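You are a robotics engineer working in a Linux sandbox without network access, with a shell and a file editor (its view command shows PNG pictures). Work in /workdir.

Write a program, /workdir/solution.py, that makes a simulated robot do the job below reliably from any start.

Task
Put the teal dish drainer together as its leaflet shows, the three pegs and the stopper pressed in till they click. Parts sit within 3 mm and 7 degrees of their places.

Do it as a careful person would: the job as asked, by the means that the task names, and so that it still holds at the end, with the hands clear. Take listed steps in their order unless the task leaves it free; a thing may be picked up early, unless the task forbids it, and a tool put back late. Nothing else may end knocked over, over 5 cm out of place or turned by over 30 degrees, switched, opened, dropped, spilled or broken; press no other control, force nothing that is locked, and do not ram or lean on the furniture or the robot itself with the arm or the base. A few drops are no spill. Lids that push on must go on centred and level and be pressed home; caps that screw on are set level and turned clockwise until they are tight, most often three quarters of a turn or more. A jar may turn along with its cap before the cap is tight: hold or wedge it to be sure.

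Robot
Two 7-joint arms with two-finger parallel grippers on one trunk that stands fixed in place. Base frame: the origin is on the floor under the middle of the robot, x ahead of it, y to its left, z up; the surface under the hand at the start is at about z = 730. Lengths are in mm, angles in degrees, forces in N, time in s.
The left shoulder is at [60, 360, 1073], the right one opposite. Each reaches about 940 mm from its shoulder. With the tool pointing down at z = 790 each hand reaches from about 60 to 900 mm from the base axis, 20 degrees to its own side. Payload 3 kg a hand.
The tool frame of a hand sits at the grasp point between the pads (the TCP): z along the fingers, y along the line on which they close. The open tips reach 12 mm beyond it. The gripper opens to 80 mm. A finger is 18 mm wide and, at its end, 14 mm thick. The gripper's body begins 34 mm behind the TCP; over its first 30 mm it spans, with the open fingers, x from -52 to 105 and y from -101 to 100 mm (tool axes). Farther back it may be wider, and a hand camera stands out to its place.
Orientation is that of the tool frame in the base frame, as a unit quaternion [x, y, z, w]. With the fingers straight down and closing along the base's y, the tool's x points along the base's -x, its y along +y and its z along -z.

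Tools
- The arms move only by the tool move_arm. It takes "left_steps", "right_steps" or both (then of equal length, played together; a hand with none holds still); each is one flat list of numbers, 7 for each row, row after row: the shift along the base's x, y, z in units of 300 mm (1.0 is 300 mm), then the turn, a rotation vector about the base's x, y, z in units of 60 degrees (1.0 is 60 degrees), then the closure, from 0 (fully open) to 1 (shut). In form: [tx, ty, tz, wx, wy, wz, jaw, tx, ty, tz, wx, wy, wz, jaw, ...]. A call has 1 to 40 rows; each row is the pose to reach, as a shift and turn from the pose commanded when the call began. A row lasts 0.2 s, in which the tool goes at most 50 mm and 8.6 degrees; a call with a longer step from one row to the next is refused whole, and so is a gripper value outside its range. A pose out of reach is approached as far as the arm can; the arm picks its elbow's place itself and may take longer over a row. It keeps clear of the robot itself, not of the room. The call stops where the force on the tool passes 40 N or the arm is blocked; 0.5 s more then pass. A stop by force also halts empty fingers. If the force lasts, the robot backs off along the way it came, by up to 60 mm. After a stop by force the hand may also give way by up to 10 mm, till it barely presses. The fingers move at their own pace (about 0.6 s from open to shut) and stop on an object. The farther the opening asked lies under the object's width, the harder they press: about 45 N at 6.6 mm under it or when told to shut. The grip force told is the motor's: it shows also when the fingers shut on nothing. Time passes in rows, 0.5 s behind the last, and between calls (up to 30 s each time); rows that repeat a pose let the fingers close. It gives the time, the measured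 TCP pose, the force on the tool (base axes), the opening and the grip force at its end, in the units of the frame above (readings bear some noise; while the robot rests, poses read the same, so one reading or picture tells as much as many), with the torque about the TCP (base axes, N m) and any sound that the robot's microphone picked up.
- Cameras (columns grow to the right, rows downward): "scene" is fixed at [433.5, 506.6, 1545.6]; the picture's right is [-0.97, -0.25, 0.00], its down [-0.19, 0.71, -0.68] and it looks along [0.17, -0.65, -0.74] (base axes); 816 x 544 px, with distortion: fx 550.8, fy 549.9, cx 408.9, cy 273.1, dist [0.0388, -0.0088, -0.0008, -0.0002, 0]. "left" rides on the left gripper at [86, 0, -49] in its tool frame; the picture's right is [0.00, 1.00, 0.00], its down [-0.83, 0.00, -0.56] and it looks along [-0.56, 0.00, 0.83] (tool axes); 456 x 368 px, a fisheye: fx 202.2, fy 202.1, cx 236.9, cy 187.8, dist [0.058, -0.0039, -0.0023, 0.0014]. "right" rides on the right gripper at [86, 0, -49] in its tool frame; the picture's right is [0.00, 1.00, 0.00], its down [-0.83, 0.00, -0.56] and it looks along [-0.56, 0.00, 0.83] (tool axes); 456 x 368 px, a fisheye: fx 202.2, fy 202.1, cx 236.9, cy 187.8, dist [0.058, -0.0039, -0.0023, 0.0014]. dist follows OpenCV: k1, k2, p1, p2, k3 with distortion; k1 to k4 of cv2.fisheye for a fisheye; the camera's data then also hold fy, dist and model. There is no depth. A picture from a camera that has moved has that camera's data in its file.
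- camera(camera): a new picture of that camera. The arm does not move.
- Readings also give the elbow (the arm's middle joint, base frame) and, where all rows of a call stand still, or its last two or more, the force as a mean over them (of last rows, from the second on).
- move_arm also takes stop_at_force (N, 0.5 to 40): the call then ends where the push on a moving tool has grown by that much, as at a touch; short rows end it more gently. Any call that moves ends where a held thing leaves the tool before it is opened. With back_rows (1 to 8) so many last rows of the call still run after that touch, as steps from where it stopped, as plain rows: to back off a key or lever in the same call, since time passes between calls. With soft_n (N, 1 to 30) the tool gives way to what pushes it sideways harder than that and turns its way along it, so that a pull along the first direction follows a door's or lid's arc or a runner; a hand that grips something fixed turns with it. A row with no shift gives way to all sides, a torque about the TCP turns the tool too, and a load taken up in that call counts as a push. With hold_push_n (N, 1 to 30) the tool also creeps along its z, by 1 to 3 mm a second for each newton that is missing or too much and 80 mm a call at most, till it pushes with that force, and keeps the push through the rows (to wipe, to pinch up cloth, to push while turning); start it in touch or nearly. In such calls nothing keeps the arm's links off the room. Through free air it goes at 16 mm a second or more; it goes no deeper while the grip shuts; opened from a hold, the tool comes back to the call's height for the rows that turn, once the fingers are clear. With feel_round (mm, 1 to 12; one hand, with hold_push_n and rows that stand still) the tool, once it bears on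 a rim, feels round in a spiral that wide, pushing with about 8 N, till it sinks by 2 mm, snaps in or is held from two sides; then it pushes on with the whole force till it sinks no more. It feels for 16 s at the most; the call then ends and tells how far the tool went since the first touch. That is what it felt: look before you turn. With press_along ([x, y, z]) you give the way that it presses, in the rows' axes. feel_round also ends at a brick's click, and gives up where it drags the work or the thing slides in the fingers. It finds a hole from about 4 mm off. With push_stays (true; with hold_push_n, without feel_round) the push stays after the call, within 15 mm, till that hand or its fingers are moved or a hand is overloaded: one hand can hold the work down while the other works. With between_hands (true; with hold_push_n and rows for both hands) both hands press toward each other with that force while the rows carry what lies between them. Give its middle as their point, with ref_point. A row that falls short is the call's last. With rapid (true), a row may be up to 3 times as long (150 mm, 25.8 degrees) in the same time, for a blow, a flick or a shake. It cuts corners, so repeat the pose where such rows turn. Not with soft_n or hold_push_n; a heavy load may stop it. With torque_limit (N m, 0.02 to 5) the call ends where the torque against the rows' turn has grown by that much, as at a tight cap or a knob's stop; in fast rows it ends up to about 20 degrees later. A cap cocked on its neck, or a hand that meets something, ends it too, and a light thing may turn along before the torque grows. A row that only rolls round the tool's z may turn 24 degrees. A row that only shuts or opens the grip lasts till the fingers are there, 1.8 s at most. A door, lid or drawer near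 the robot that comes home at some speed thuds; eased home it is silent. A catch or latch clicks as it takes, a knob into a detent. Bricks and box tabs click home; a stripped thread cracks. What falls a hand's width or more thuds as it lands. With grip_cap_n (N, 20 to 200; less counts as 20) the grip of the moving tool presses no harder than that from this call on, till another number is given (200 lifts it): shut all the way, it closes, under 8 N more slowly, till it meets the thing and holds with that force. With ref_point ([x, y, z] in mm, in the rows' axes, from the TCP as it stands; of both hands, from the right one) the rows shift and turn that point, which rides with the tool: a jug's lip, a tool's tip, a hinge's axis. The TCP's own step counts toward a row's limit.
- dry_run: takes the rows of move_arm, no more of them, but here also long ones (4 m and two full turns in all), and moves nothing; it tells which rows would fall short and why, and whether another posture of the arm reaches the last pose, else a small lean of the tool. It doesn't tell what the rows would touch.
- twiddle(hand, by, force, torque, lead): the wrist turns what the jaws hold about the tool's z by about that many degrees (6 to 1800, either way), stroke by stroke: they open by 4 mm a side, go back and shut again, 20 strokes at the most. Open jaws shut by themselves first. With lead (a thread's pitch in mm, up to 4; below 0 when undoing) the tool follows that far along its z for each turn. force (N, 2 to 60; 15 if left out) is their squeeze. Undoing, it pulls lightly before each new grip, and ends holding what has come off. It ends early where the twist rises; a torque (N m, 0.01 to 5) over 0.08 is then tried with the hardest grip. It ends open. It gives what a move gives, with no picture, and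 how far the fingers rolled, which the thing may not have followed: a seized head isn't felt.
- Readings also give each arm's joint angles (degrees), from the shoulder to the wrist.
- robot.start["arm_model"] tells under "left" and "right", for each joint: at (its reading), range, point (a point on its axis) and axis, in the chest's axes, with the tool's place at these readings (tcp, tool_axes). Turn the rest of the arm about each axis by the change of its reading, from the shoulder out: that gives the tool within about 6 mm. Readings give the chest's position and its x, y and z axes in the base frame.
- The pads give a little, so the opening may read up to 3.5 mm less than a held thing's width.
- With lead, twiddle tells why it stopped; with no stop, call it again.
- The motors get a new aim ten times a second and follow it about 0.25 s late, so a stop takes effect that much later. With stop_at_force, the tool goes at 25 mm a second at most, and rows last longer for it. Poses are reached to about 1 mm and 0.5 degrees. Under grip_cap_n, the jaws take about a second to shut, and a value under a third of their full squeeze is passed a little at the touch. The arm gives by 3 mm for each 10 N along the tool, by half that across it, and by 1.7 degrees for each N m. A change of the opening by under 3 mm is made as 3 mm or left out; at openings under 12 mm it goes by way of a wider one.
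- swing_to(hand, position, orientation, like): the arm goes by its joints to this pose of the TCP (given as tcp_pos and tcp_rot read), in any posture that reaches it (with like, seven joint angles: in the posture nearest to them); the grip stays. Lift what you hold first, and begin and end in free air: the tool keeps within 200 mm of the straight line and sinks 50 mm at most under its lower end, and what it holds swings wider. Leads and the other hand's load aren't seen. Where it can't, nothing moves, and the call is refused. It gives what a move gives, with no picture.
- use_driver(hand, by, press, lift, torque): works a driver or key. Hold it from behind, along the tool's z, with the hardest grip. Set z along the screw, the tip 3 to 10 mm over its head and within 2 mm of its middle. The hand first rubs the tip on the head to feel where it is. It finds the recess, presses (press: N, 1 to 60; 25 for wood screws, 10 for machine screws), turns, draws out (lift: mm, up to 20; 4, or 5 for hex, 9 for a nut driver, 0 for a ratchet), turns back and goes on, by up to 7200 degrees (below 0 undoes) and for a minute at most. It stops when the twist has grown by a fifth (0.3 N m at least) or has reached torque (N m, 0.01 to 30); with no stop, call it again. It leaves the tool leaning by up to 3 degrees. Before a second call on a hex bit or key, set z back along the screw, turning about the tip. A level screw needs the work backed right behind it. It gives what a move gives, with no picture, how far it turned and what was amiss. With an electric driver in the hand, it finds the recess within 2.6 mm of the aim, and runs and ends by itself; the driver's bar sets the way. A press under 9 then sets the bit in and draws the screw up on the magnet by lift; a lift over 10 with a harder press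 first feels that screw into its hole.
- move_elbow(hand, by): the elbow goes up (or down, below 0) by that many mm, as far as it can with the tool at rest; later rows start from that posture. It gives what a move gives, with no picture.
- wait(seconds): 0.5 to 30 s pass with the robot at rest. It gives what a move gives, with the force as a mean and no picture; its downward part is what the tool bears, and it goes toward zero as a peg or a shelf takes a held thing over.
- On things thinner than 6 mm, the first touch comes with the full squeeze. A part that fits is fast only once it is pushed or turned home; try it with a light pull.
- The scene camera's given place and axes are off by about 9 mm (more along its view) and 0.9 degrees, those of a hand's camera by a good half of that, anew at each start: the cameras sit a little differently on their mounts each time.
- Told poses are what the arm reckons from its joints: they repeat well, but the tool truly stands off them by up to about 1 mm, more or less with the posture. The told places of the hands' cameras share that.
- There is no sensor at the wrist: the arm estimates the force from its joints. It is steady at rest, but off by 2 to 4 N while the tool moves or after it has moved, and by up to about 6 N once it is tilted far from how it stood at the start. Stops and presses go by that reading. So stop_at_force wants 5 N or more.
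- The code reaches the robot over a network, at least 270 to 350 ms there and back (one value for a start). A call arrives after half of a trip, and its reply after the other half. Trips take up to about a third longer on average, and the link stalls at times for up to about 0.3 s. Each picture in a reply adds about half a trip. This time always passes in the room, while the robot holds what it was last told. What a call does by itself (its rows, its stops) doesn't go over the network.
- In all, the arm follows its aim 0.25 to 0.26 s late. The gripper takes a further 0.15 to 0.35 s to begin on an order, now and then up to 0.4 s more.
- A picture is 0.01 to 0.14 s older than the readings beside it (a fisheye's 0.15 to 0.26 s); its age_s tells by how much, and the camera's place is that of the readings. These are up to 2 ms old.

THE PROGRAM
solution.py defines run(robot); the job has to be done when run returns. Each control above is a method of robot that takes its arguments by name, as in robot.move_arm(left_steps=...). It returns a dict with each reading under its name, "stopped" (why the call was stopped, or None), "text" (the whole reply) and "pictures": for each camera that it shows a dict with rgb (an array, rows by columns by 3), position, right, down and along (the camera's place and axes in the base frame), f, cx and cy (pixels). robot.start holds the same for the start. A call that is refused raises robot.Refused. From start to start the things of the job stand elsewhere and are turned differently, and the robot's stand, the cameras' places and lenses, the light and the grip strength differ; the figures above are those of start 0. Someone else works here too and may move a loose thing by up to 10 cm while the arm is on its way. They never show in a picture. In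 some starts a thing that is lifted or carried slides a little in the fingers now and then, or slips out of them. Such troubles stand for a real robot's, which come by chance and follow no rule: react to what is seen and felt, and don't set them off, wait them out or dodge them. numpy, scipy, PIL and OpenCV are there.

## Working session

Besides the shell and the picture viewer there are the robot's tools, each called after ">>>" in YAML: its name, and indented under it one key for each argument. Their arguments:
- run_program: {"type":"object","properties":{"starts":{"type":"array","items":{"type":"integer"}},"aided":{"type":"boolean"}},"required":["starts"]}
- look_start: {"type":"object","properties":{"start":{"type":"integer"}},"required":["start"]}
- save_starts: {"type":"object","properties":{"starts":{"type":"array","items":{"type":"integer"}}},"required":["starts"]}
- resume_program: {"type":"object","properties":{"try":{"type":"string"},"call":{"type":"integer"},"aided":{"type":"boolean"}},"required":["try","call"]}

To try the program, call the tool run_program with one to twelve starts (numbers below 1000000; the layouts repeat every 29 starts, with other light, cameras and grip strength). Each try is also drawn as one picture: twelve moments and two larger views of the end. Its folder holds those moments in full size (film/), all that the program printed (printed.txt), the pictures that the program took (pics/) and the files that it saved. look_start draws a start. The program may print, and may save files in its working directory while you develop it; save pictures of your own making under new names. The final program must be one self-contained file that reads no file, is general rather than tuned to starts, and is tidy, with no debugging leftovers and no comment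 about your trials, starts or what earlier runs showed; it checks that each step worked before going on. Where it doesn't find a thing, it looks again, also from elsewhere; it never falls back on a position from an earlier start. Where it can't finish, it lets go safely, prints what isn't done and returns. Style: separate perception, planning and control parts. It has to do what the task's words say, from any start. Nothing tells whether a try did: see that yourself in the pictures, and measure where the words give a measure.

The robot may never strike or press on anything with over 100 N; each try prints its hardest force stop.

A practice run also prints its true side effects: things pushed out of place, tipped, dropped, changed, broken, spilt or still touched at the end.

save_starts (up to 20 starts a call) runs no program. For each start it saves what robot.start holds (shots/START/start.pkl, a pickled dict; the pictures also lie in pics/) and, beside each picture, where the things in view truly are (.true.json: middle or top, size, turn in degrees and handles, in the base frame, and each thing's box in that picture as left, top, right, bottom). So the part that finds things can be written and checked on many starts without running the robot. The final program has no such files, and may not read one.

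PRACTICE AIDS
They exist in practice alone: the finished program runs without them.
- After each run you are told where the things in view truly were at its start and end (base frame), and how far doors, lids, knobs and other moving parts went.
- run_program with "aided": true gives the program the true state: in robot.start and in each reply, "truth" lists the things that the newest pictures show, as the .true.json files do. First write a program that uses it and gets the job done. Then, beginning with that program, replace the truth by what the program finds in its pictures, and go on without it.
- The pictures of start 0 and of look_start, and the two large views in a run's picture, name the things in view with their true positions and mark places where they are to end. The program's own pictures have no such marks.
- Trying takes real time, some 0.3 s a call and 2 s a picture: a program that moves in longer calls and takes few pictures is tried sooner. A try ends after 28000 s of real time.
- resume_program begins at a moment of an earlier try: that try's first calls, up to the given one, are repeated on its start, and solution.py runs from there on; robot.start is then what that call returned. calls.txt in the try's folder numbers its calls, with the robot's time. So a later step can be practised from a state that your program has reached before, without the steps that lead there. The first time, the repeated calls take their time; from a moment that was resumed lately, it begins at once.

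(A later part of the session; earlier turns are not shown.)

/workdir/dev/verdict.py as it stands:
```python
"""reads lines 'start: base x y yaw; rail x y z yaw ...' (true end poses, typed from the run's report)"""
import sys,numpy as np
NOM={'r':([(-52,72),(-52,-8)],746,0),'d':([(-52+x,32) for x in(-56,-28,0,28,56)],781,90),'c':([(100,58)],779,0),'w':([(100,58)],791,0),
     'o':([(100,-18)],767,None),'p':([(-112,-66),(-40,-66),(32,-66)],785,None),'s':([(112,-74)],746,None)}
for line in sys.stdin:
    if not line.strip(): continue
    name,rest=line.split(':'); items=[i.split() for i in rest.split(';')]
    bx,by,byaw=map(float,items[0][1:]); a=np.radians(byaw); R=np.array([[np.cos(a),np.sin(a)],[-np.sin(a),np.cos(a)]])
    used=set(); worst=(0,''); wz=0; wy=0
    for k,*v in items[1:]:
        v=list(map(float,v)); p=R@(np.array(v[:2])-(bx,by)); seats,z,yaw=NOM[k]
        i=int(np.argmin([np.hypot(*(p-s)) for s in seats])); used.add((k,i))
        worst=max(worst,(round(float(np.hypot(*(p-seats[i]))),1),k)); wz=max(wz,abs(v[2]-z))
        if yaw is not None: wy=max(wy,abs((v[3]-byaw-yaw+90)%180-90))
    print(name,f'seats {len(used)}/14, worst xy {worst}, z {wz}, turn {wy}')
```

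>>> run_program:
  starts: [404,405,406,407,408,409,410,411,412]

```text
start 404: the program ran to its end; ended at 1085 s after 465 calls; force stops 0; side effects: none; picture: runs/039_start404/film.png
truly, at the start (base frame, mm): drainer base middle [552.0, -96.0, 740.0], turned -29.0 degrees; bamboo rail middle [778.0, 36.0, 739.0], turned -101.0 degrees; bamboo rail middle [842.0, 65.0, 739.0], turned -94.0 degrees; plate divider middle [616.0, 235.0, 778.0], turned -87.0 degrees; plate divider middle [656.0, 237.0, 778.0], turned -87.0 degrees; plate divider middle [696.0, 239.0, 778.0], turned -87.0 degrees; plate divider middle [736.0, 241.0, 778.0], turned -87.0 degrees; plate divider middle [776.0, 244.0, 778.0], turned -87.0 degrees; cutlery cup middle [604.0, -327.0, 772.0], turned 119.0 degrees; cup partition middle [777.0, -335.0, 786.0], turned -89.0 degrees; brush pot middle [510.0, -330.0, 760.0], turned 158.0 degrees; glass peg middle [813.0, -98.0, 783.0], turned -105.0 degrees; glass peg middle [802.0, -141.0, 783.0], turned -105.0 degrees; glass peg middle [790.0, -185.0, 783.0], turned -105.0 degrees; drain stopper middle [708.0, -360.0, 739.0], turned -133.0 degrees; divider block middle [696.0, 239.0, 741.0], turned -87.0 degrees
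truly, at the end (base frame, mm): drainer base middle [552.0, -96.0, 740.0], turned -29.0 degrees; bamboo rail middle [542.0, -7.0, 746.0], turned -29.0 degrees; bamboo rail middle [503.0, -77.0, 746.0], turned -29.0 degrees; plate divider middle [474.0, -14.0, 781.0], turned -119.0 degrees; plate divider middle [498.0, -29.0, 781.0], turned -119.0 degrees; plate divider middle [523.0, -42.0, 781.0], turned -119.0 degrees; plate divider middle [547.0, -56.0, 781.0], turned -119.0 degrees; plate divider middle [571.0, -70.0, 781.0], turned -119.0 degrees; cutlery cup middle [668.0, -95.0, 779.0], turned 151.0 degrees; cup partition middle [667.0, -95.0, 791.0], turned -29.0 degrees; brush pot middle [631.0, -161.0, 767.0], turned 158.0 degrees; glass peg middle [547.0, -169.0, 785.0], turned -104.0 degrees; glass peg middle [485.0, -134.0, 785.0], turned -105.0 degrees; glass peg middle [422.0, -98.0, 785.0], turned -105.0 degrees; drain stopper middle [613.0, -215.0, 746.0], turned -119.0 degrees; valve cover middle [570.0, -505.0, 749.0], turned -90.0 degrees
The drainer is together.

start 405: the program ran to its end; ended at 1144 s after 476 calls; force stops 0; side effects: none; picture: runs/039_start405/film.png
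truly, at the start (base frame, mm): drainer base middle [640.0, 20.0, 740.0], turned -90.0 degrees; bamboo rail middle [778.0, 153.0, 739.0], turned -89.0 degrees; bamboo rail middle [818.0, 129.0, 739.0], turned -90.0 degrees; plate divider middle [493.0, 291.0, 778.0], turned -105.0 degrees; plate divider middle [532.0, 280.0, 778.0], turned -105.0 degrees; plate divider middle [571.0, 270.0, 778.0], turned -105.0 degrees; plate divider middle [609.0, 259.0, 778.0], turned -105.0 degrees; plate divider middle [648.0, 249.0, 778.0], turned -105.0 degrees; cutlery cup middle [544.0, -240.0, 772.0], turned 113.0 degrees; cup partition middle [686.0, -229.0, 786.0], turned -50.0 degrees; brush pot middle [912.0, -266.0, 760.0], turned -59.0 degrees; glass peg middle [828.0, -74.0, 783.0], turned -94.0 degrees; glass peg middle [825.0, -119.0, 783.0], turned -94.0 degrees; glass peg middle [822.0, -164.0, 783.0], turned -94.0 degrees; drain stopper middle [609.0, -170.0, 739.0], turned 127.0 degrees; divider block middle [571.0, 270.0, 741.0], turned -105.0 degrees
truly, at the end (base frame, mm): drainer base middle [640.0, 20.0, 740.0], turned -90.0 degrees; bamboo rail middle [712.0, 72.0, 746.0], turned -90.0 degrees; bamboo rail middle [632.0, 71.0, 746.0], turned -90.0 degrees; plate divider middle [673.0, 15.0, 781.0], turned -179.0 degrees; plate divider middle [672.0, 44.0, 781.0], turned -179.0 degrees; plate divider middle [672.0, 72.0, 781.0], turned -179.0 degrees; plate divider middle [672.0, 100.0, 781.0], turned -179.0 degrees; plate divider middle [671.0, 128.0, 781.0], turned -179.0 degrees; cutlery cup middle [699.0, -81.0, 779.0], turned 90.0 degrees; cup partition middle [699.0, -82.0, 791.0], turned -90.0 degrees; brush pot middle [622.0, -81.0, 767.0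], turned 16.0 degrees; glass peg middle [574.0, -12.0, 785.0], turned -90.0 degrees; glass peg middle [574.0, 60.0, 785.0], turned -90.0 degrees; glass peg middle [574.0, 132.0, 785.0], turned -90.0 degrees; drain stopper middle [566.0, -92.0, 746.0], turned 67.0 degrees; valve cover middle [570.0, -455.0, 749.0], turned -90.0 degrees
The drainer is together.

start 406: the program ran to its end; ended at 1278 s after 520 calls; force stops 0; side effects: none; picture: runs/039_start406/film.png
truly, at the start (base frame, mm): drainer base middle [490.0, -154.0, 740.0], turned -55.0 degrees; bamboo rail middle [799.0, -100.0, 739.0], turned -84.0 degrees; bamboo rail middle [719.0, -16.0, 739.0], turned -112.0 degrees; plate divider middle [520.0, 169.0, 778.0], turned -71.0 degrees; plate divider middle [558.0, 182.0, 778.0], turned -71.0 degrees; plate divider middle [596.0, 194.0, 778.0], turned -71.0 degrees; plate divider middle [634.0, 207.0, 778.0], turned -71.0 degrees; plate divider middle [672.0, 220.0, 778.0], turned -71.0 degrees; cutlery cup middle [516.0, -424.0, 772.0], turned 114.0 degrees; cup partition middle [765.0, -402.0, 786.0], turned -91.0 degrees; brush pot middle [616.0, -432.0, 760.0], turned 104.0 degrees; glass peg middle [730.0, -203.0, 783.0], turned -88.0 degrees; glass peg middle [731.0, -248.0, 783.0], turned -88.0 degrees; glass peg middle [733.0, -293.0, 783.0], turned -88.0 degrees; drain stopper middle [718.0, -478.0, 739.0], turned 29.0 degrees; divider block middle [596.0, 194.0, 741.0], turned -71.0 degrees
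truly, at the end (base frame, mm): drainer base middle [491.0, -154.0, 740.0], turned -55.0 degrees; bamboo rail middle [455.0, -116.0, 746.0], turned -55.0 degrees; bamboo rail middle [520.0, -70.0, 746.0], turned -55.0 degrees; plate divider middle [519.0, -138.0, 781.0], turned -145.0 degrees; plate divider middle [502.0, -116.0, 781.0], turned -145.0 degrees; plate divider middle [487.0, -93.0, 781.0], turned -145.0 degrees; plate divider middle [472.0, -69.0, 781.0], turned -145.0 degrees; plate divider middle [456.0, -47.0, 781.0], turned -145.0 degrees; cutlery cup middle [596.0, -203.0, 779.0], turned 125.0 degrees; cup partition middle [596.0, -204.0, 791.0], turned -55.0 degrees; brush pot middle [533.0, -246.0, 767.0], turned 109.0 degrees; glass peg middle [373.0, -99.0, 785.0], turned -85.0 degrees; glass peg middle [414.0, -158.0, 785.0], turned -85.0 degrees; glass peg middle [454.0, -217.0, 785.0], turned -85.0 degrees; drain stopper middle [493.0, -288.0, 746.0], turned 65.0 degrees; valve cover middle [570.0, -555.0, 749.0], turned -90.0 degrees
Looking again, as a part slipped out of the right hand.
The drainer is together.

start 407: the program ran to its end; ended at 1264 s after 524 calls; force stops 0; side effects: none; picture: runs/039_start407/film.png
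truly, at the start (base frame, mm): drainer base middle [557.0, 32.0, 740.0], turned -87.0 degrees; bamboo rail middle [750.0, 372.0, 739.0], turned 91.0 degrees; bamboo rail middle [748.0, 27.0, 739.0], turned -56.0 degrees; plate divider middle [541.0, 277.0, 778.0], turned -58.0 degrees; plate divider middle [575.0, 298.0, 778.0], turned -58.0 degrees; plate divider middle [609.0, 319.0, 778.0], turned -58.0 degrees; plate divider middle [643.0, 340.0, 778.0], turned -58.0 degrees; plate divider middle [677.0, 361.0, 778.0], turned -58.0 degrees; cutlery cup middle [422.0, -186.0, 772.0], turned 120.0 degrees; cup partition middle [785.0, -256.0, 786.0], turned -77.0 degrees; brush pot middle [625.0, -343.0, 760.0], turned 45.0 degrees; glass peg middle [776.0, -91.0, 783.0], turned -81.0 degrees; glass peg middle [783.0, -135.0, 783.0], turned -81.0 degrees; glass peg middle [790.0, -180.0, 783.0], turned -81.0 degrees; drain stopper middle [599.0, -183.0, 739.0], turned -151.0 degrees; peg block middle [783.0, -135.0, 740.0], turned -81.0 degrees
truly, at the end (base frame, mm): drainer base middle [557.0, 32.0, 740.0], turned -87.0 degrees; bamboo rail middle [546.0, 83.0, 746.0], turned -87.0 degrees; bamboo rail middle [626.0, 87.0, 746.0], turned -87.0 degrees; plate divider middle [587.0, 85.0, 781.0], turned 3.0 degrees; plate divider middle [585.0, 113.0, 781.0], turned 3.0 degrees; plate divider middle [590.0, 29.0, 781.0], turned 3.0 degrees; plate divider middle [588.0, 57.0, 781.0], turned 3.0 degrees; plate divider middle [584.0, 141.0, 781.0], turned 3.0 degrees; cutlery cup middle [619.0, -64.0, 779.0], turned 92.0 degrees; cup partition middle [619.0, -65.0, 791.0], turned -88.0 degrees; brush pot middle [543.0, -68.0, 767.0], turned 48.0 degrees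; glass peg middle [492.0, -3.0, 785.0], turned -87.0 degrees; glass peg middle [489.0, 69.0, 785.0], turned -87.0 degrees; glass peg middle [485.0, 141.0, 785.0], turned -87.0 degrees; drain stopper middle [488.0, -84.0, 746.0], turned -145.0 degrees; valve cover middle [570.0, -455.0, 749.0], turned -90.0 degrees
Looking again, as a part slipped out of the left hand.
The drainer is together.

start 408: the program ran to its end; ended at 1146 s after 482 calls; force stops 0; side effects: none; picture: runs/039_start408/film.png
truly, at the start (base frame, mm): drainer base middle [584.0, -108.0, 740.0], turned -22.0 degrees; bamboo rail middle [793.0, 28.0, 739.0], turned -89.0 degrees; bamboo rail middle [832.0, 9.0, 739.0], turned -89.0 degrees; plate divider middle [624.0, 294.0, 778.0], turned -118.0 degrees; plate divider middle [660.0, 275.0, 778.0], turned -118.0 degrees; plate divider middle [695.0, 256.0, 778.0], turned -118.0 degrees; plate divider middle [730.0, 237.0, 778.0], turned -118.0 degrees; plate divider middle [765.0, 219.0, 778.0], turned -118.0 degrees; cutlery cup middle [847.0, -333.0, 772.0], turned 137.0 degrees; cup partition middle [738.0, -366.0, 786.0], turned -98.0 degrees; brush pot middle [569.0, -327.0, 760.0], turned 170.0 degrees; glass peg middle [816.0, -134.0, 783.0], turned -89.0 degrees; glass peg middle [817.0, -179.0, 783.0], turned -89.0 degrees; glass peg middle [818.0, -224.0, 783.0], turned -89.0 degrees; drain stopper middle [583.0, -409.0, 739.0], turned 24.0 degrees; valve cover middle [570.0, -505.0, 749.0], turned -90.0 degrees
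truly, at the end (base frame, mm): drainer base middle [584.0, -108.0, 740.0], turned -22.0 degrees; bamboo rail middle [562.0, -22.0, 746.0], turned -21.0 degrees; bamboo rail middle [533.0, -96.0, 746.0], turned -21.0 degrees; plate divider middle [495.0, -38.0, 781.0], turned -111.0 degrees; plate divider middle [521.0, -49.0, 781.0], turned -111.0 degrees; plate divider middle [547.0, -59.0, 781.0], turned -111.0 degrees; plate divider middle [573.0, -69.0, 781.0], turned -111.0 degrees; plate divider middle [600.0, -80.0, 781.0], turned -111.0 degrees; cutlery cup middle [698.0, -92.0, 779.0], turned 158.0 degrees; cup partition middle [698.0, -92.0, 791.0], turned -22.0 degrees; brush pot middle [670.0, -162.0, 767.0], turned 163.0 degrees; glass peg middle [589.0, -181.0, 785.0], turned -81.0 degrees; glass peg middle [523.0, -155.0, 785.0], turned -81.0 degrees; glass peg middle [456.0, -128.0, 785.0], turned -82.0 degrees; drain stopper middle [661.0, -218.0, 746.0], turned 1.0 degrees; valve cover middle [570.0, -505.0, 749.0], turned -90.0 degrees
The drainer is together.

start 409: the program ran to its end; ended at 1202 s after 500 calls; force stops 0; side effects: none; picture: runs/039_start409/film.png
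truly, at the start (base frame, mm): drainer base middle [501.0, -27.0, 740.0], turned -180.0 degrees; bamboo rail middle [797.0, 46.0, 739.0], turned -72.0 degrees; bamboo rail middle [911.0, 241.0, 739.0], turned 79.0 degrees; plate divider middle [620.0, 279.0, 778.0], turned -106.0 degrees; plate divider middle [659.0, 268.0, 778.0], turned -106.0 degrees; plate divider middle [697.0, 257.0, 778.0], turned -106.0 degrees; plate divider middle [736.0, 246.0, 778.0], turned -106.0 degrees; plate divider middle [774.0, 235.0, 778.0], turned -106.0 degrees; cutlery cup middle [657.0, -244.0, 772.0], turned -77.0 degrees; cup partition middle [839.0, -313.0, 786.0], turned -93.0 degrees; brush pot middle [841.0, -402.0, 760.0], turned 69.0 degrees; glass peg middle [762.0, -115.0, 783.0], turned -83.0 degrees; glass peg middle [767.0, -159.0, 783.0], turned -83.0 degrees; glass peg middle [773.0, -204.0, 783.0], turned -83.0 degrees; drain stopper middle [737.0, -288.0, 739.0], turned -138.0 degrees; peg block middle [767.0, -159.0, 740.0], turned -83.0 degrees
truly, at the end (base frame, mm): drainer base middle [501.0, -28.0, 740.0], turned -180.0 degrees; bamboo rail middle [554.0, -100.0, 746.0], turned 0.0 degrees; bamboo rail middle [553.0, -20.0, 746.0], turned 0.0 degrees; plate divider middle [610.0, -59.0, 781.0], turned -90.0 degrees; plate divider middle [582.0, -60.0, 781.0], turned -90.0 degrees; plate divider middle [526.0, -60.0, 781.0], turned -90.0 degrees; plate divider middle [498.0, -60.0, 781.0], turned -89.0 degrees; plate divider middle [554.0, -60.0, 781.0], turned -90.0 degrees; cutlery cup middle [402.0, -87.0, 779.0], turned 1.0 degrees; cup partition middle [401.0, -87.0, 791.0], turned -179.0 degrees; brush pot middle [400.0, -10.0, 767.0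], turned 54.0 degrees; glass peg middle [468.0, 38.0, 785.0], turned -90.0 degrees; glass peg middle [540.0, 39.0, 785.0], turned -89.0 degrees; glass peg middle [612.0, 39.0, 785.0], turned -89.0 degrees; drain stopper middle [388.0, 46.0, 746.0], turned -92.0 degrees; valve cover middle [620.0, -505.0, 749.0], turned -90.0 degrees
The drainer is together.

start 410: the program ran to its end; ended at 1095 s after 460 calls; force stops 0; side effects: none; picture: runs/039_start410/film.png
truly, at the start (base frame, mm): drainer base middle [584.0, -72.0, 740.0], turned -170.0 degrees; bamboo rail middle [786.0, -4.0, 739.0], turned -94.0 degrees; bamboo rail middle [839.0, 40.0, 739.0], turned -82.0 degrees; plate divider middle [550.0, 172.0, 778.0], turned -83.0 degrees; plate divider middle [590.0, 177.0, 778.0], turned -83.0 degrees; plate divider middle [629.0, 182.0, 778.0], turned -83.0 degrees; plate divider middle [669.0, 187.0, 778.0], turned -83.0 degrees; plate divider middle [709.0, 192.0, 778.0], turned -83.0 degrees; cutlery cup middle [588.0, -365.0, 772.0], turned 82.0 degrees; cup partition middle [731.0, -323.0, 786.0], turned -54.0 degrees; brush pot middle [507.0, -261.0, 760.0], turned 28.0 degrees; glass peg middle [829.0, -207.0, 783.0], turned -100.0 degrees; glass peg middle [822.0, -252.0, 783.0], turned -100.0 degrees; glass peg middle [814.0, -296.0, 783.0], turned -100.0 degrees; drain stopper middle [764.0, -408.0, 739.0], turned -121.0 degrees; divider block middle [629.0, 182.0, 741.0], turned -83.0 degrees
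truly, at the end (base frame, mm): drainer base middle [584.0, -72.0, 740.0], turned -170.0 degrees; bamboo rail middle [648.0, -134.0, 746.0], turned -170.0 degrees; bamboo rail middle [633.0, -55.0, 746.0], turned -169.0 degrees; plate divider middle [696.0, -84.0, 781.0], turned -79.0 degrees; plate divider middle [641.0, -94.0, 781.0], turned -80.0 degrees; plate divider middle [668.0, -89.0, 781.0], turned -80.0 degrees; plate divider middle [613.0, -99.0, 781.0], turned -80.0 degrees; plate divider middle [585.0, -104.0, 781.0], turned -80.0 degrees; cutlery cup middle [496.0, -146.0, 779.0], turned 10.0 degrees; cup partition middle [497.0, -146.0, 791.0], turned 10.0 degrees; brush pot middle [483.0, -72.0, 767.0], turned 23.0 degrees; glass peg middle [541.0, -13.0, 785.0], turned -94.0 degrees; glass peg middle [612.0, 0.0, 785.0], turned -95.0 degrees; glass peg middle [682.0, 13.0, 785.0], turned -95.0 degrees; drain stopper middle [461.0, -19.0, 746.0], turned -126.0 degrees; valve cover middle [570.0, -555.0, 749.0], turned -90.0 degrees
The drainer is together.

start 411: the program ran to its end; ended at 1228 s after 517 calls; force stops 0; side effects: none; picture: runs/039_start411/film.png
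truly, at the start (base frame, mm): drainer base middle [639.0, 15.0, 740.0], turned -90.0 degrees; bamboo rail middle [804.0, 92.0, 739.0], turned 73.0 degrees; bamboo rail middle [815.0, 346.0, 739.0], turned -96.0 degrees; plate divider middle [548.0, 320.0, 778.0], turned -112.0 degrees; plate divider middle [585.0, 305.0, 778.0], turned -112.0 degrees; plate divider middle [622.0, 289.0, 778.0], turned -112.0 degrees; plate divider middle [659.0, 274.0, 778.0], turned -112.0 degrees; plate divider middle [696.0, 259.0, 778.0], turned -112.0 degrees; cutlery cup middle [488.0, -258.0, 772.0], turned 129.0 degrees; cup partition middle [798.0, -283.0, 786.0], turned -58.0 degrees; brush pot middle [683.0, -270.0, 760.0], turned -81.0 degrees; glass peg middle [798.0, -60.0, 783.0], turned -94.0 degrees; glass peg middle [795.0, -105.0, 783.0], turned -94.0 degrees; glass peg middle [792.0, -150.0, 783.0], turned -94.0 degrees; drain stopper middle [452.0, 48.0, 739.0], turned -22.0 degrees; slotted block middle [798.0, -283.0, 743.0], turned -58.0 degrees
truly, at the end (base frame, mm): drainer base middle [640.0, 15.0, 740.0], turned -90.0 degrees; bamboo rail middle [632.0, 67.0, 746.0], turned 90.0 degrees; bamboo rail middle [712.0, 68.0, 746.0], turned -90.0 degrees; plate divider middle [673.0, 124.0, 781.0], turned 180.0 degrees; plate divider middle [672.0, 96.0, 781.0], turned -180.0 degrees; plate divider middle [672.0, 68.0, 781.0], turned -180.0 degrees; plate divider middle [672.0, 40.0, 781.0], turned -180.0 degrees; plate divider middle [672.0, 12.0, 781.0], turned 180.0 degrees; cutlery cup middle [698.0, -85.0, 779.0], turned 91.0 degrees; cup partition middle [698.0, -86.0, 791.0], turned -89.0 degrees; brush pot middle [622.0, -85.0, 767.0], turned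 -85.0 degrees; glass peg middle [574.0, -17.0, 785.0], turned -90.0 degrees; glass peg middle [574.0, 55.0, 785.0], turned -90.0 degrees; glass peg middle [574.0, 127.0, 785.0], turned -90.0 degrees; drain stopper middle [566.0, -97.0, 746.0], turned -22.0 degrees; valve cover middle [570.0, -455.0, 749.0], turned -90.0 degrees
Looking again, as the brush pot is not where it was.
The drainer is together.

start 412: the program ran to its end; ended at 1213 s after 511 calls; force stops 0; side effects: none; picture: runs/039_start412/film.png
truly, at the start (base frame, mm): drainer base middle [597.0, -158.0, 740.0], turned -98.0 degrees; bamboo rail middle [841.0, -85.0, 739.0], turned -96.0 degrees; bamboo rail middle [902.0, -120.0, 739.0], turned -89.0 degrees; plate divider middle [541.0, 148.0, 778.0], turned -61.0 degrees; plate divider middle [576.0, 168.0, 778.0], turned -61.0 degrees; plate divider middle [610.0, 187.0, 778.0], turned -61.0 degrees; plate divider middle [645.0, 207.0, 778.0], turned -61.0 degrees; plate divider middle [680.0, 226.0, 778.0], turned -61.0 degrees; cutlery cup middle [588.0, -371.0, 772.0], turned 95.0 degrees; cup partition middle [849.0, -302.0, 786.0], turned -88.0 degrees; brush pot middle [723.0, -445.0, 760.0], turned -78.0 degrees; glass peg middle [776.0, -191.0, 783.0], turned -86.0 degrees; glass peg middle [779.0, -235.0, 783.0], turned -86.0 degrees; glass peg middle [783.0, -280.0, 783.0], turned -86.0 degrees; drain stopper middle [882.0, -376.0, 739.0], turned 2.0 degrees; divider block middle [610.0, 187.0, 741.0], turned -61.0 degrees
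truly, at the end (base frame, mm): drainer base middle [597.0, -158.0, 740.0], turned -98.0 degrees; bamboo rail middle [677.0, -117.0, 746.0], turned -98.0 degrees; bamboo rail middle [598.0, -105.0, 746.0], turned -98.0 degrees; plate divider middle [629.0, -166.0, 781.0], turned -8.0 degrees; plate divider middle [633.0, -138.0, 781.0], turned -8.0 degrees; plate divider middle [637.0, -110.0, 781.0], turned -8.0 degrees; plate divider middle [641.0, -83.0, 781.0], turned -9.0 degrees; plate divider middle [645.0, -55.0, 781.0], turned -8.0 degrees; cutlery cup middle [640.0, -266.0, 779.0], turned 83.0 degrees; cup partition middle [640.0, -266.0, 791.0], turned -97.0 degrees; brush pot middle [566.0, -254.0, 767.0], turned -71.0 degrees; glass peg middle [548.0, -38.0, 785.0], turned -84.0 degrees; glass peg middle [528.0, -180.0, 785.0], turned -83.0 degrees; glass peg middle [538.0, -109.0, 785.0], turned -83.0 degrees; drain stopper middle [508.0, -258.0, 746.0], turned -96.0 degrees; valve cover middle [620.0, -555.0, 749.0], turned -90.0 degrees
The drainer is together.
```

```bash
cd /workdir; python3 dev/verdict.py <<'EOF'
404: b 552 -96 -29; r 542 -7 746 -29; r 503 -77 746 -29; d 474 -14 781 -119; d 498 -29 781 -119; d 523 -42 781 -119; d 547 -56 781 -119; d 571 -70 781 -119; c 668 -95 779 151; w 667 -95 791 -29; o 631 -161 767; p 547 -169 785; p 485 -134 785; p 422 -98 785; s 613 -215 746
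405: b 640 20 -90; r 712 72 746 -90; r 632 71 746 -90; d 673 15 781 -179; d 672 44 781 -179; d 672 72 781 -179; d 672 100 781 -179; d 671 128 781 -179; c 699 -81 779 90; w 699 -82 791 -90; o 622 -81 767; p 574 -12 785; p 574 60 785; p 574 132 785; s 566 -92 746
406: b 491 -154 -55; r 455 -116 746 -55; r 520 -70 746 -55; d 519 -138 781 -145; d 502 -116 781 -145; d 487 -93 781 -145; d 472 -69 781 -145; d 456 -47 781 -145; c 596 -203 779 125; w 596 -204 791 -55; o 533 -246 767; p 373 -99 785; p 414 -158 785; p 454 -217 785; s 493 -288 746
407: b 557 32 -87; r 546 83 746 -87; r 626 87 746 -87; d 587 85 781 3; d 585 113 781 3; d 590 29 781 3; d 588 57 781 3; d 584 141 781 3; c 619 -64 779 92; w 619 -65 791 -88; o 543 -68 767; p 492 -3 785; p 489 69 785; p 485 141 785; s 488 -84 746
408: b 584 -108 -22; r 562 -22 746 -21; r 533 -96 746 -21; d 495 -38 781 -111; d 521 -49 781 -111; d 547 -59 781 -111; d 573 -69 781 -111; d 600 -80 781 -111; c 698 -92 779 158; w 698 -92 791 -22; o 670 -162 767; p 589 -181 785; p 523 -155 785; p 456 -128 785; s 661 -218 746
409: b 501 -28 -180; r 554 -100 746 0; r 553 -20 746 0; d 610 -59 781 -90; d 582 -60 781 -90; d 526 -60 781 -90; d 498 -60 781 -89; d 554 -60 781 -90; c 402 -87 779 1; w 401 -87 791 -179; o 400 -10 767; p 468 38 785; p 540 39 785; p 612 39 785; s 388 46 746
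410: b 584 -72 -170; r 648 -134 746 -170; r 633 -55 746 -169; d 696 -84 781 -79; d 641 -94 781 -80; d 668 -89 781 -80; d 613 -99 781 -80; d 585 -104 781 -80; c 496 -146 779 10; w 497 -146 791 10; o 483 -72 767; p 541 -13 785; p 612 0 785; p 682 13 785; s 461 -19 746
411: b 640 15 -90; r 632 67 746 90; r 712 68 746 -90; d 673 124 781 180; d 672 96 781 -180; d 672 68 781 -180; d 672 40 781 -180; d 672 12 781 180; c 698 -85 779 91; w 698 -86 791 -89; o 622 -85 767; p 574 -17 785; p 574 55 785; p 574 127 785; s 566 -97 746
412: b 597 -158 -98; r 677 -117 746 -98; r 598 -105 746 -98; d 629 -166 781 -8; d 633 -138 781 -8; d 637 -110 781 -8; d 641 -83 781 -9; d 645 -55 781 -8; c 640 -266 779 83; w 640 -266 791 -97; o 566 -254 767; p 548 -38 785; p 528 -180 785; p 538 -109 785; s 508 -258 746
EOF
head -5 runs/039_start406/calls.txt; ls runs/039_start406 runs/039_start406/film; python3 -c "
import cv2; im=cv2.imread('/workdir/runs/039_start406/film.png'); print(im.shape); s=1300/im.shape[1]; cv2.imwrite('/workdir/v/pm.png',cv2.resize(im,None,fx=min(1,s),fy=min(1,s),interpolation=cv2.INTER_AREA))"
```

```text
404 seats 14/14, worst xy (1.9, 'd'), z 0, turn 0
405 seats 14/14, worst xy (2.2, 'w'), z 0, turn 1.0
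406 seats 14/14, worst xy (1.7, 'p'), z 0, turn 0
407 seats 14/14, worst xy (1.5, 'o'), z 0, turn 1.0
408 seats 14/14, worst xy (1.1, 'p'), z 0, turn 1.0
409 seats 14/14, worst xy (1.4, 'p'), z 0, turn 1.0
410 seats 14/14, worst xy (1.5, 'w'), z 0, turn 1.0
411 seats 14/14, worst xy (1.4, 'd'), z 0, turn 1.0
412 seats 14/14, worst xy (1.7, 'r'), z 0, turn 1.0
1 3.3 s move_arm
2 5.1 s move_arm
3 7.0 s move_arm
4 9.4 s move_arm
5 9.8 s camera
runs/039_start406:
calls.txt
film
film.png
pics
printed.txt
solution.py

runs/039_start406/film:
00_0s.png
01_35s.png
02_67s.png
03_132s.png
04_186s.png
05_295s.png
06_393s.png
07_542s.png
08_750s.png
09_984s.png
10_1095s.png
11_1278s.png
(1000, 1280, 3)
```

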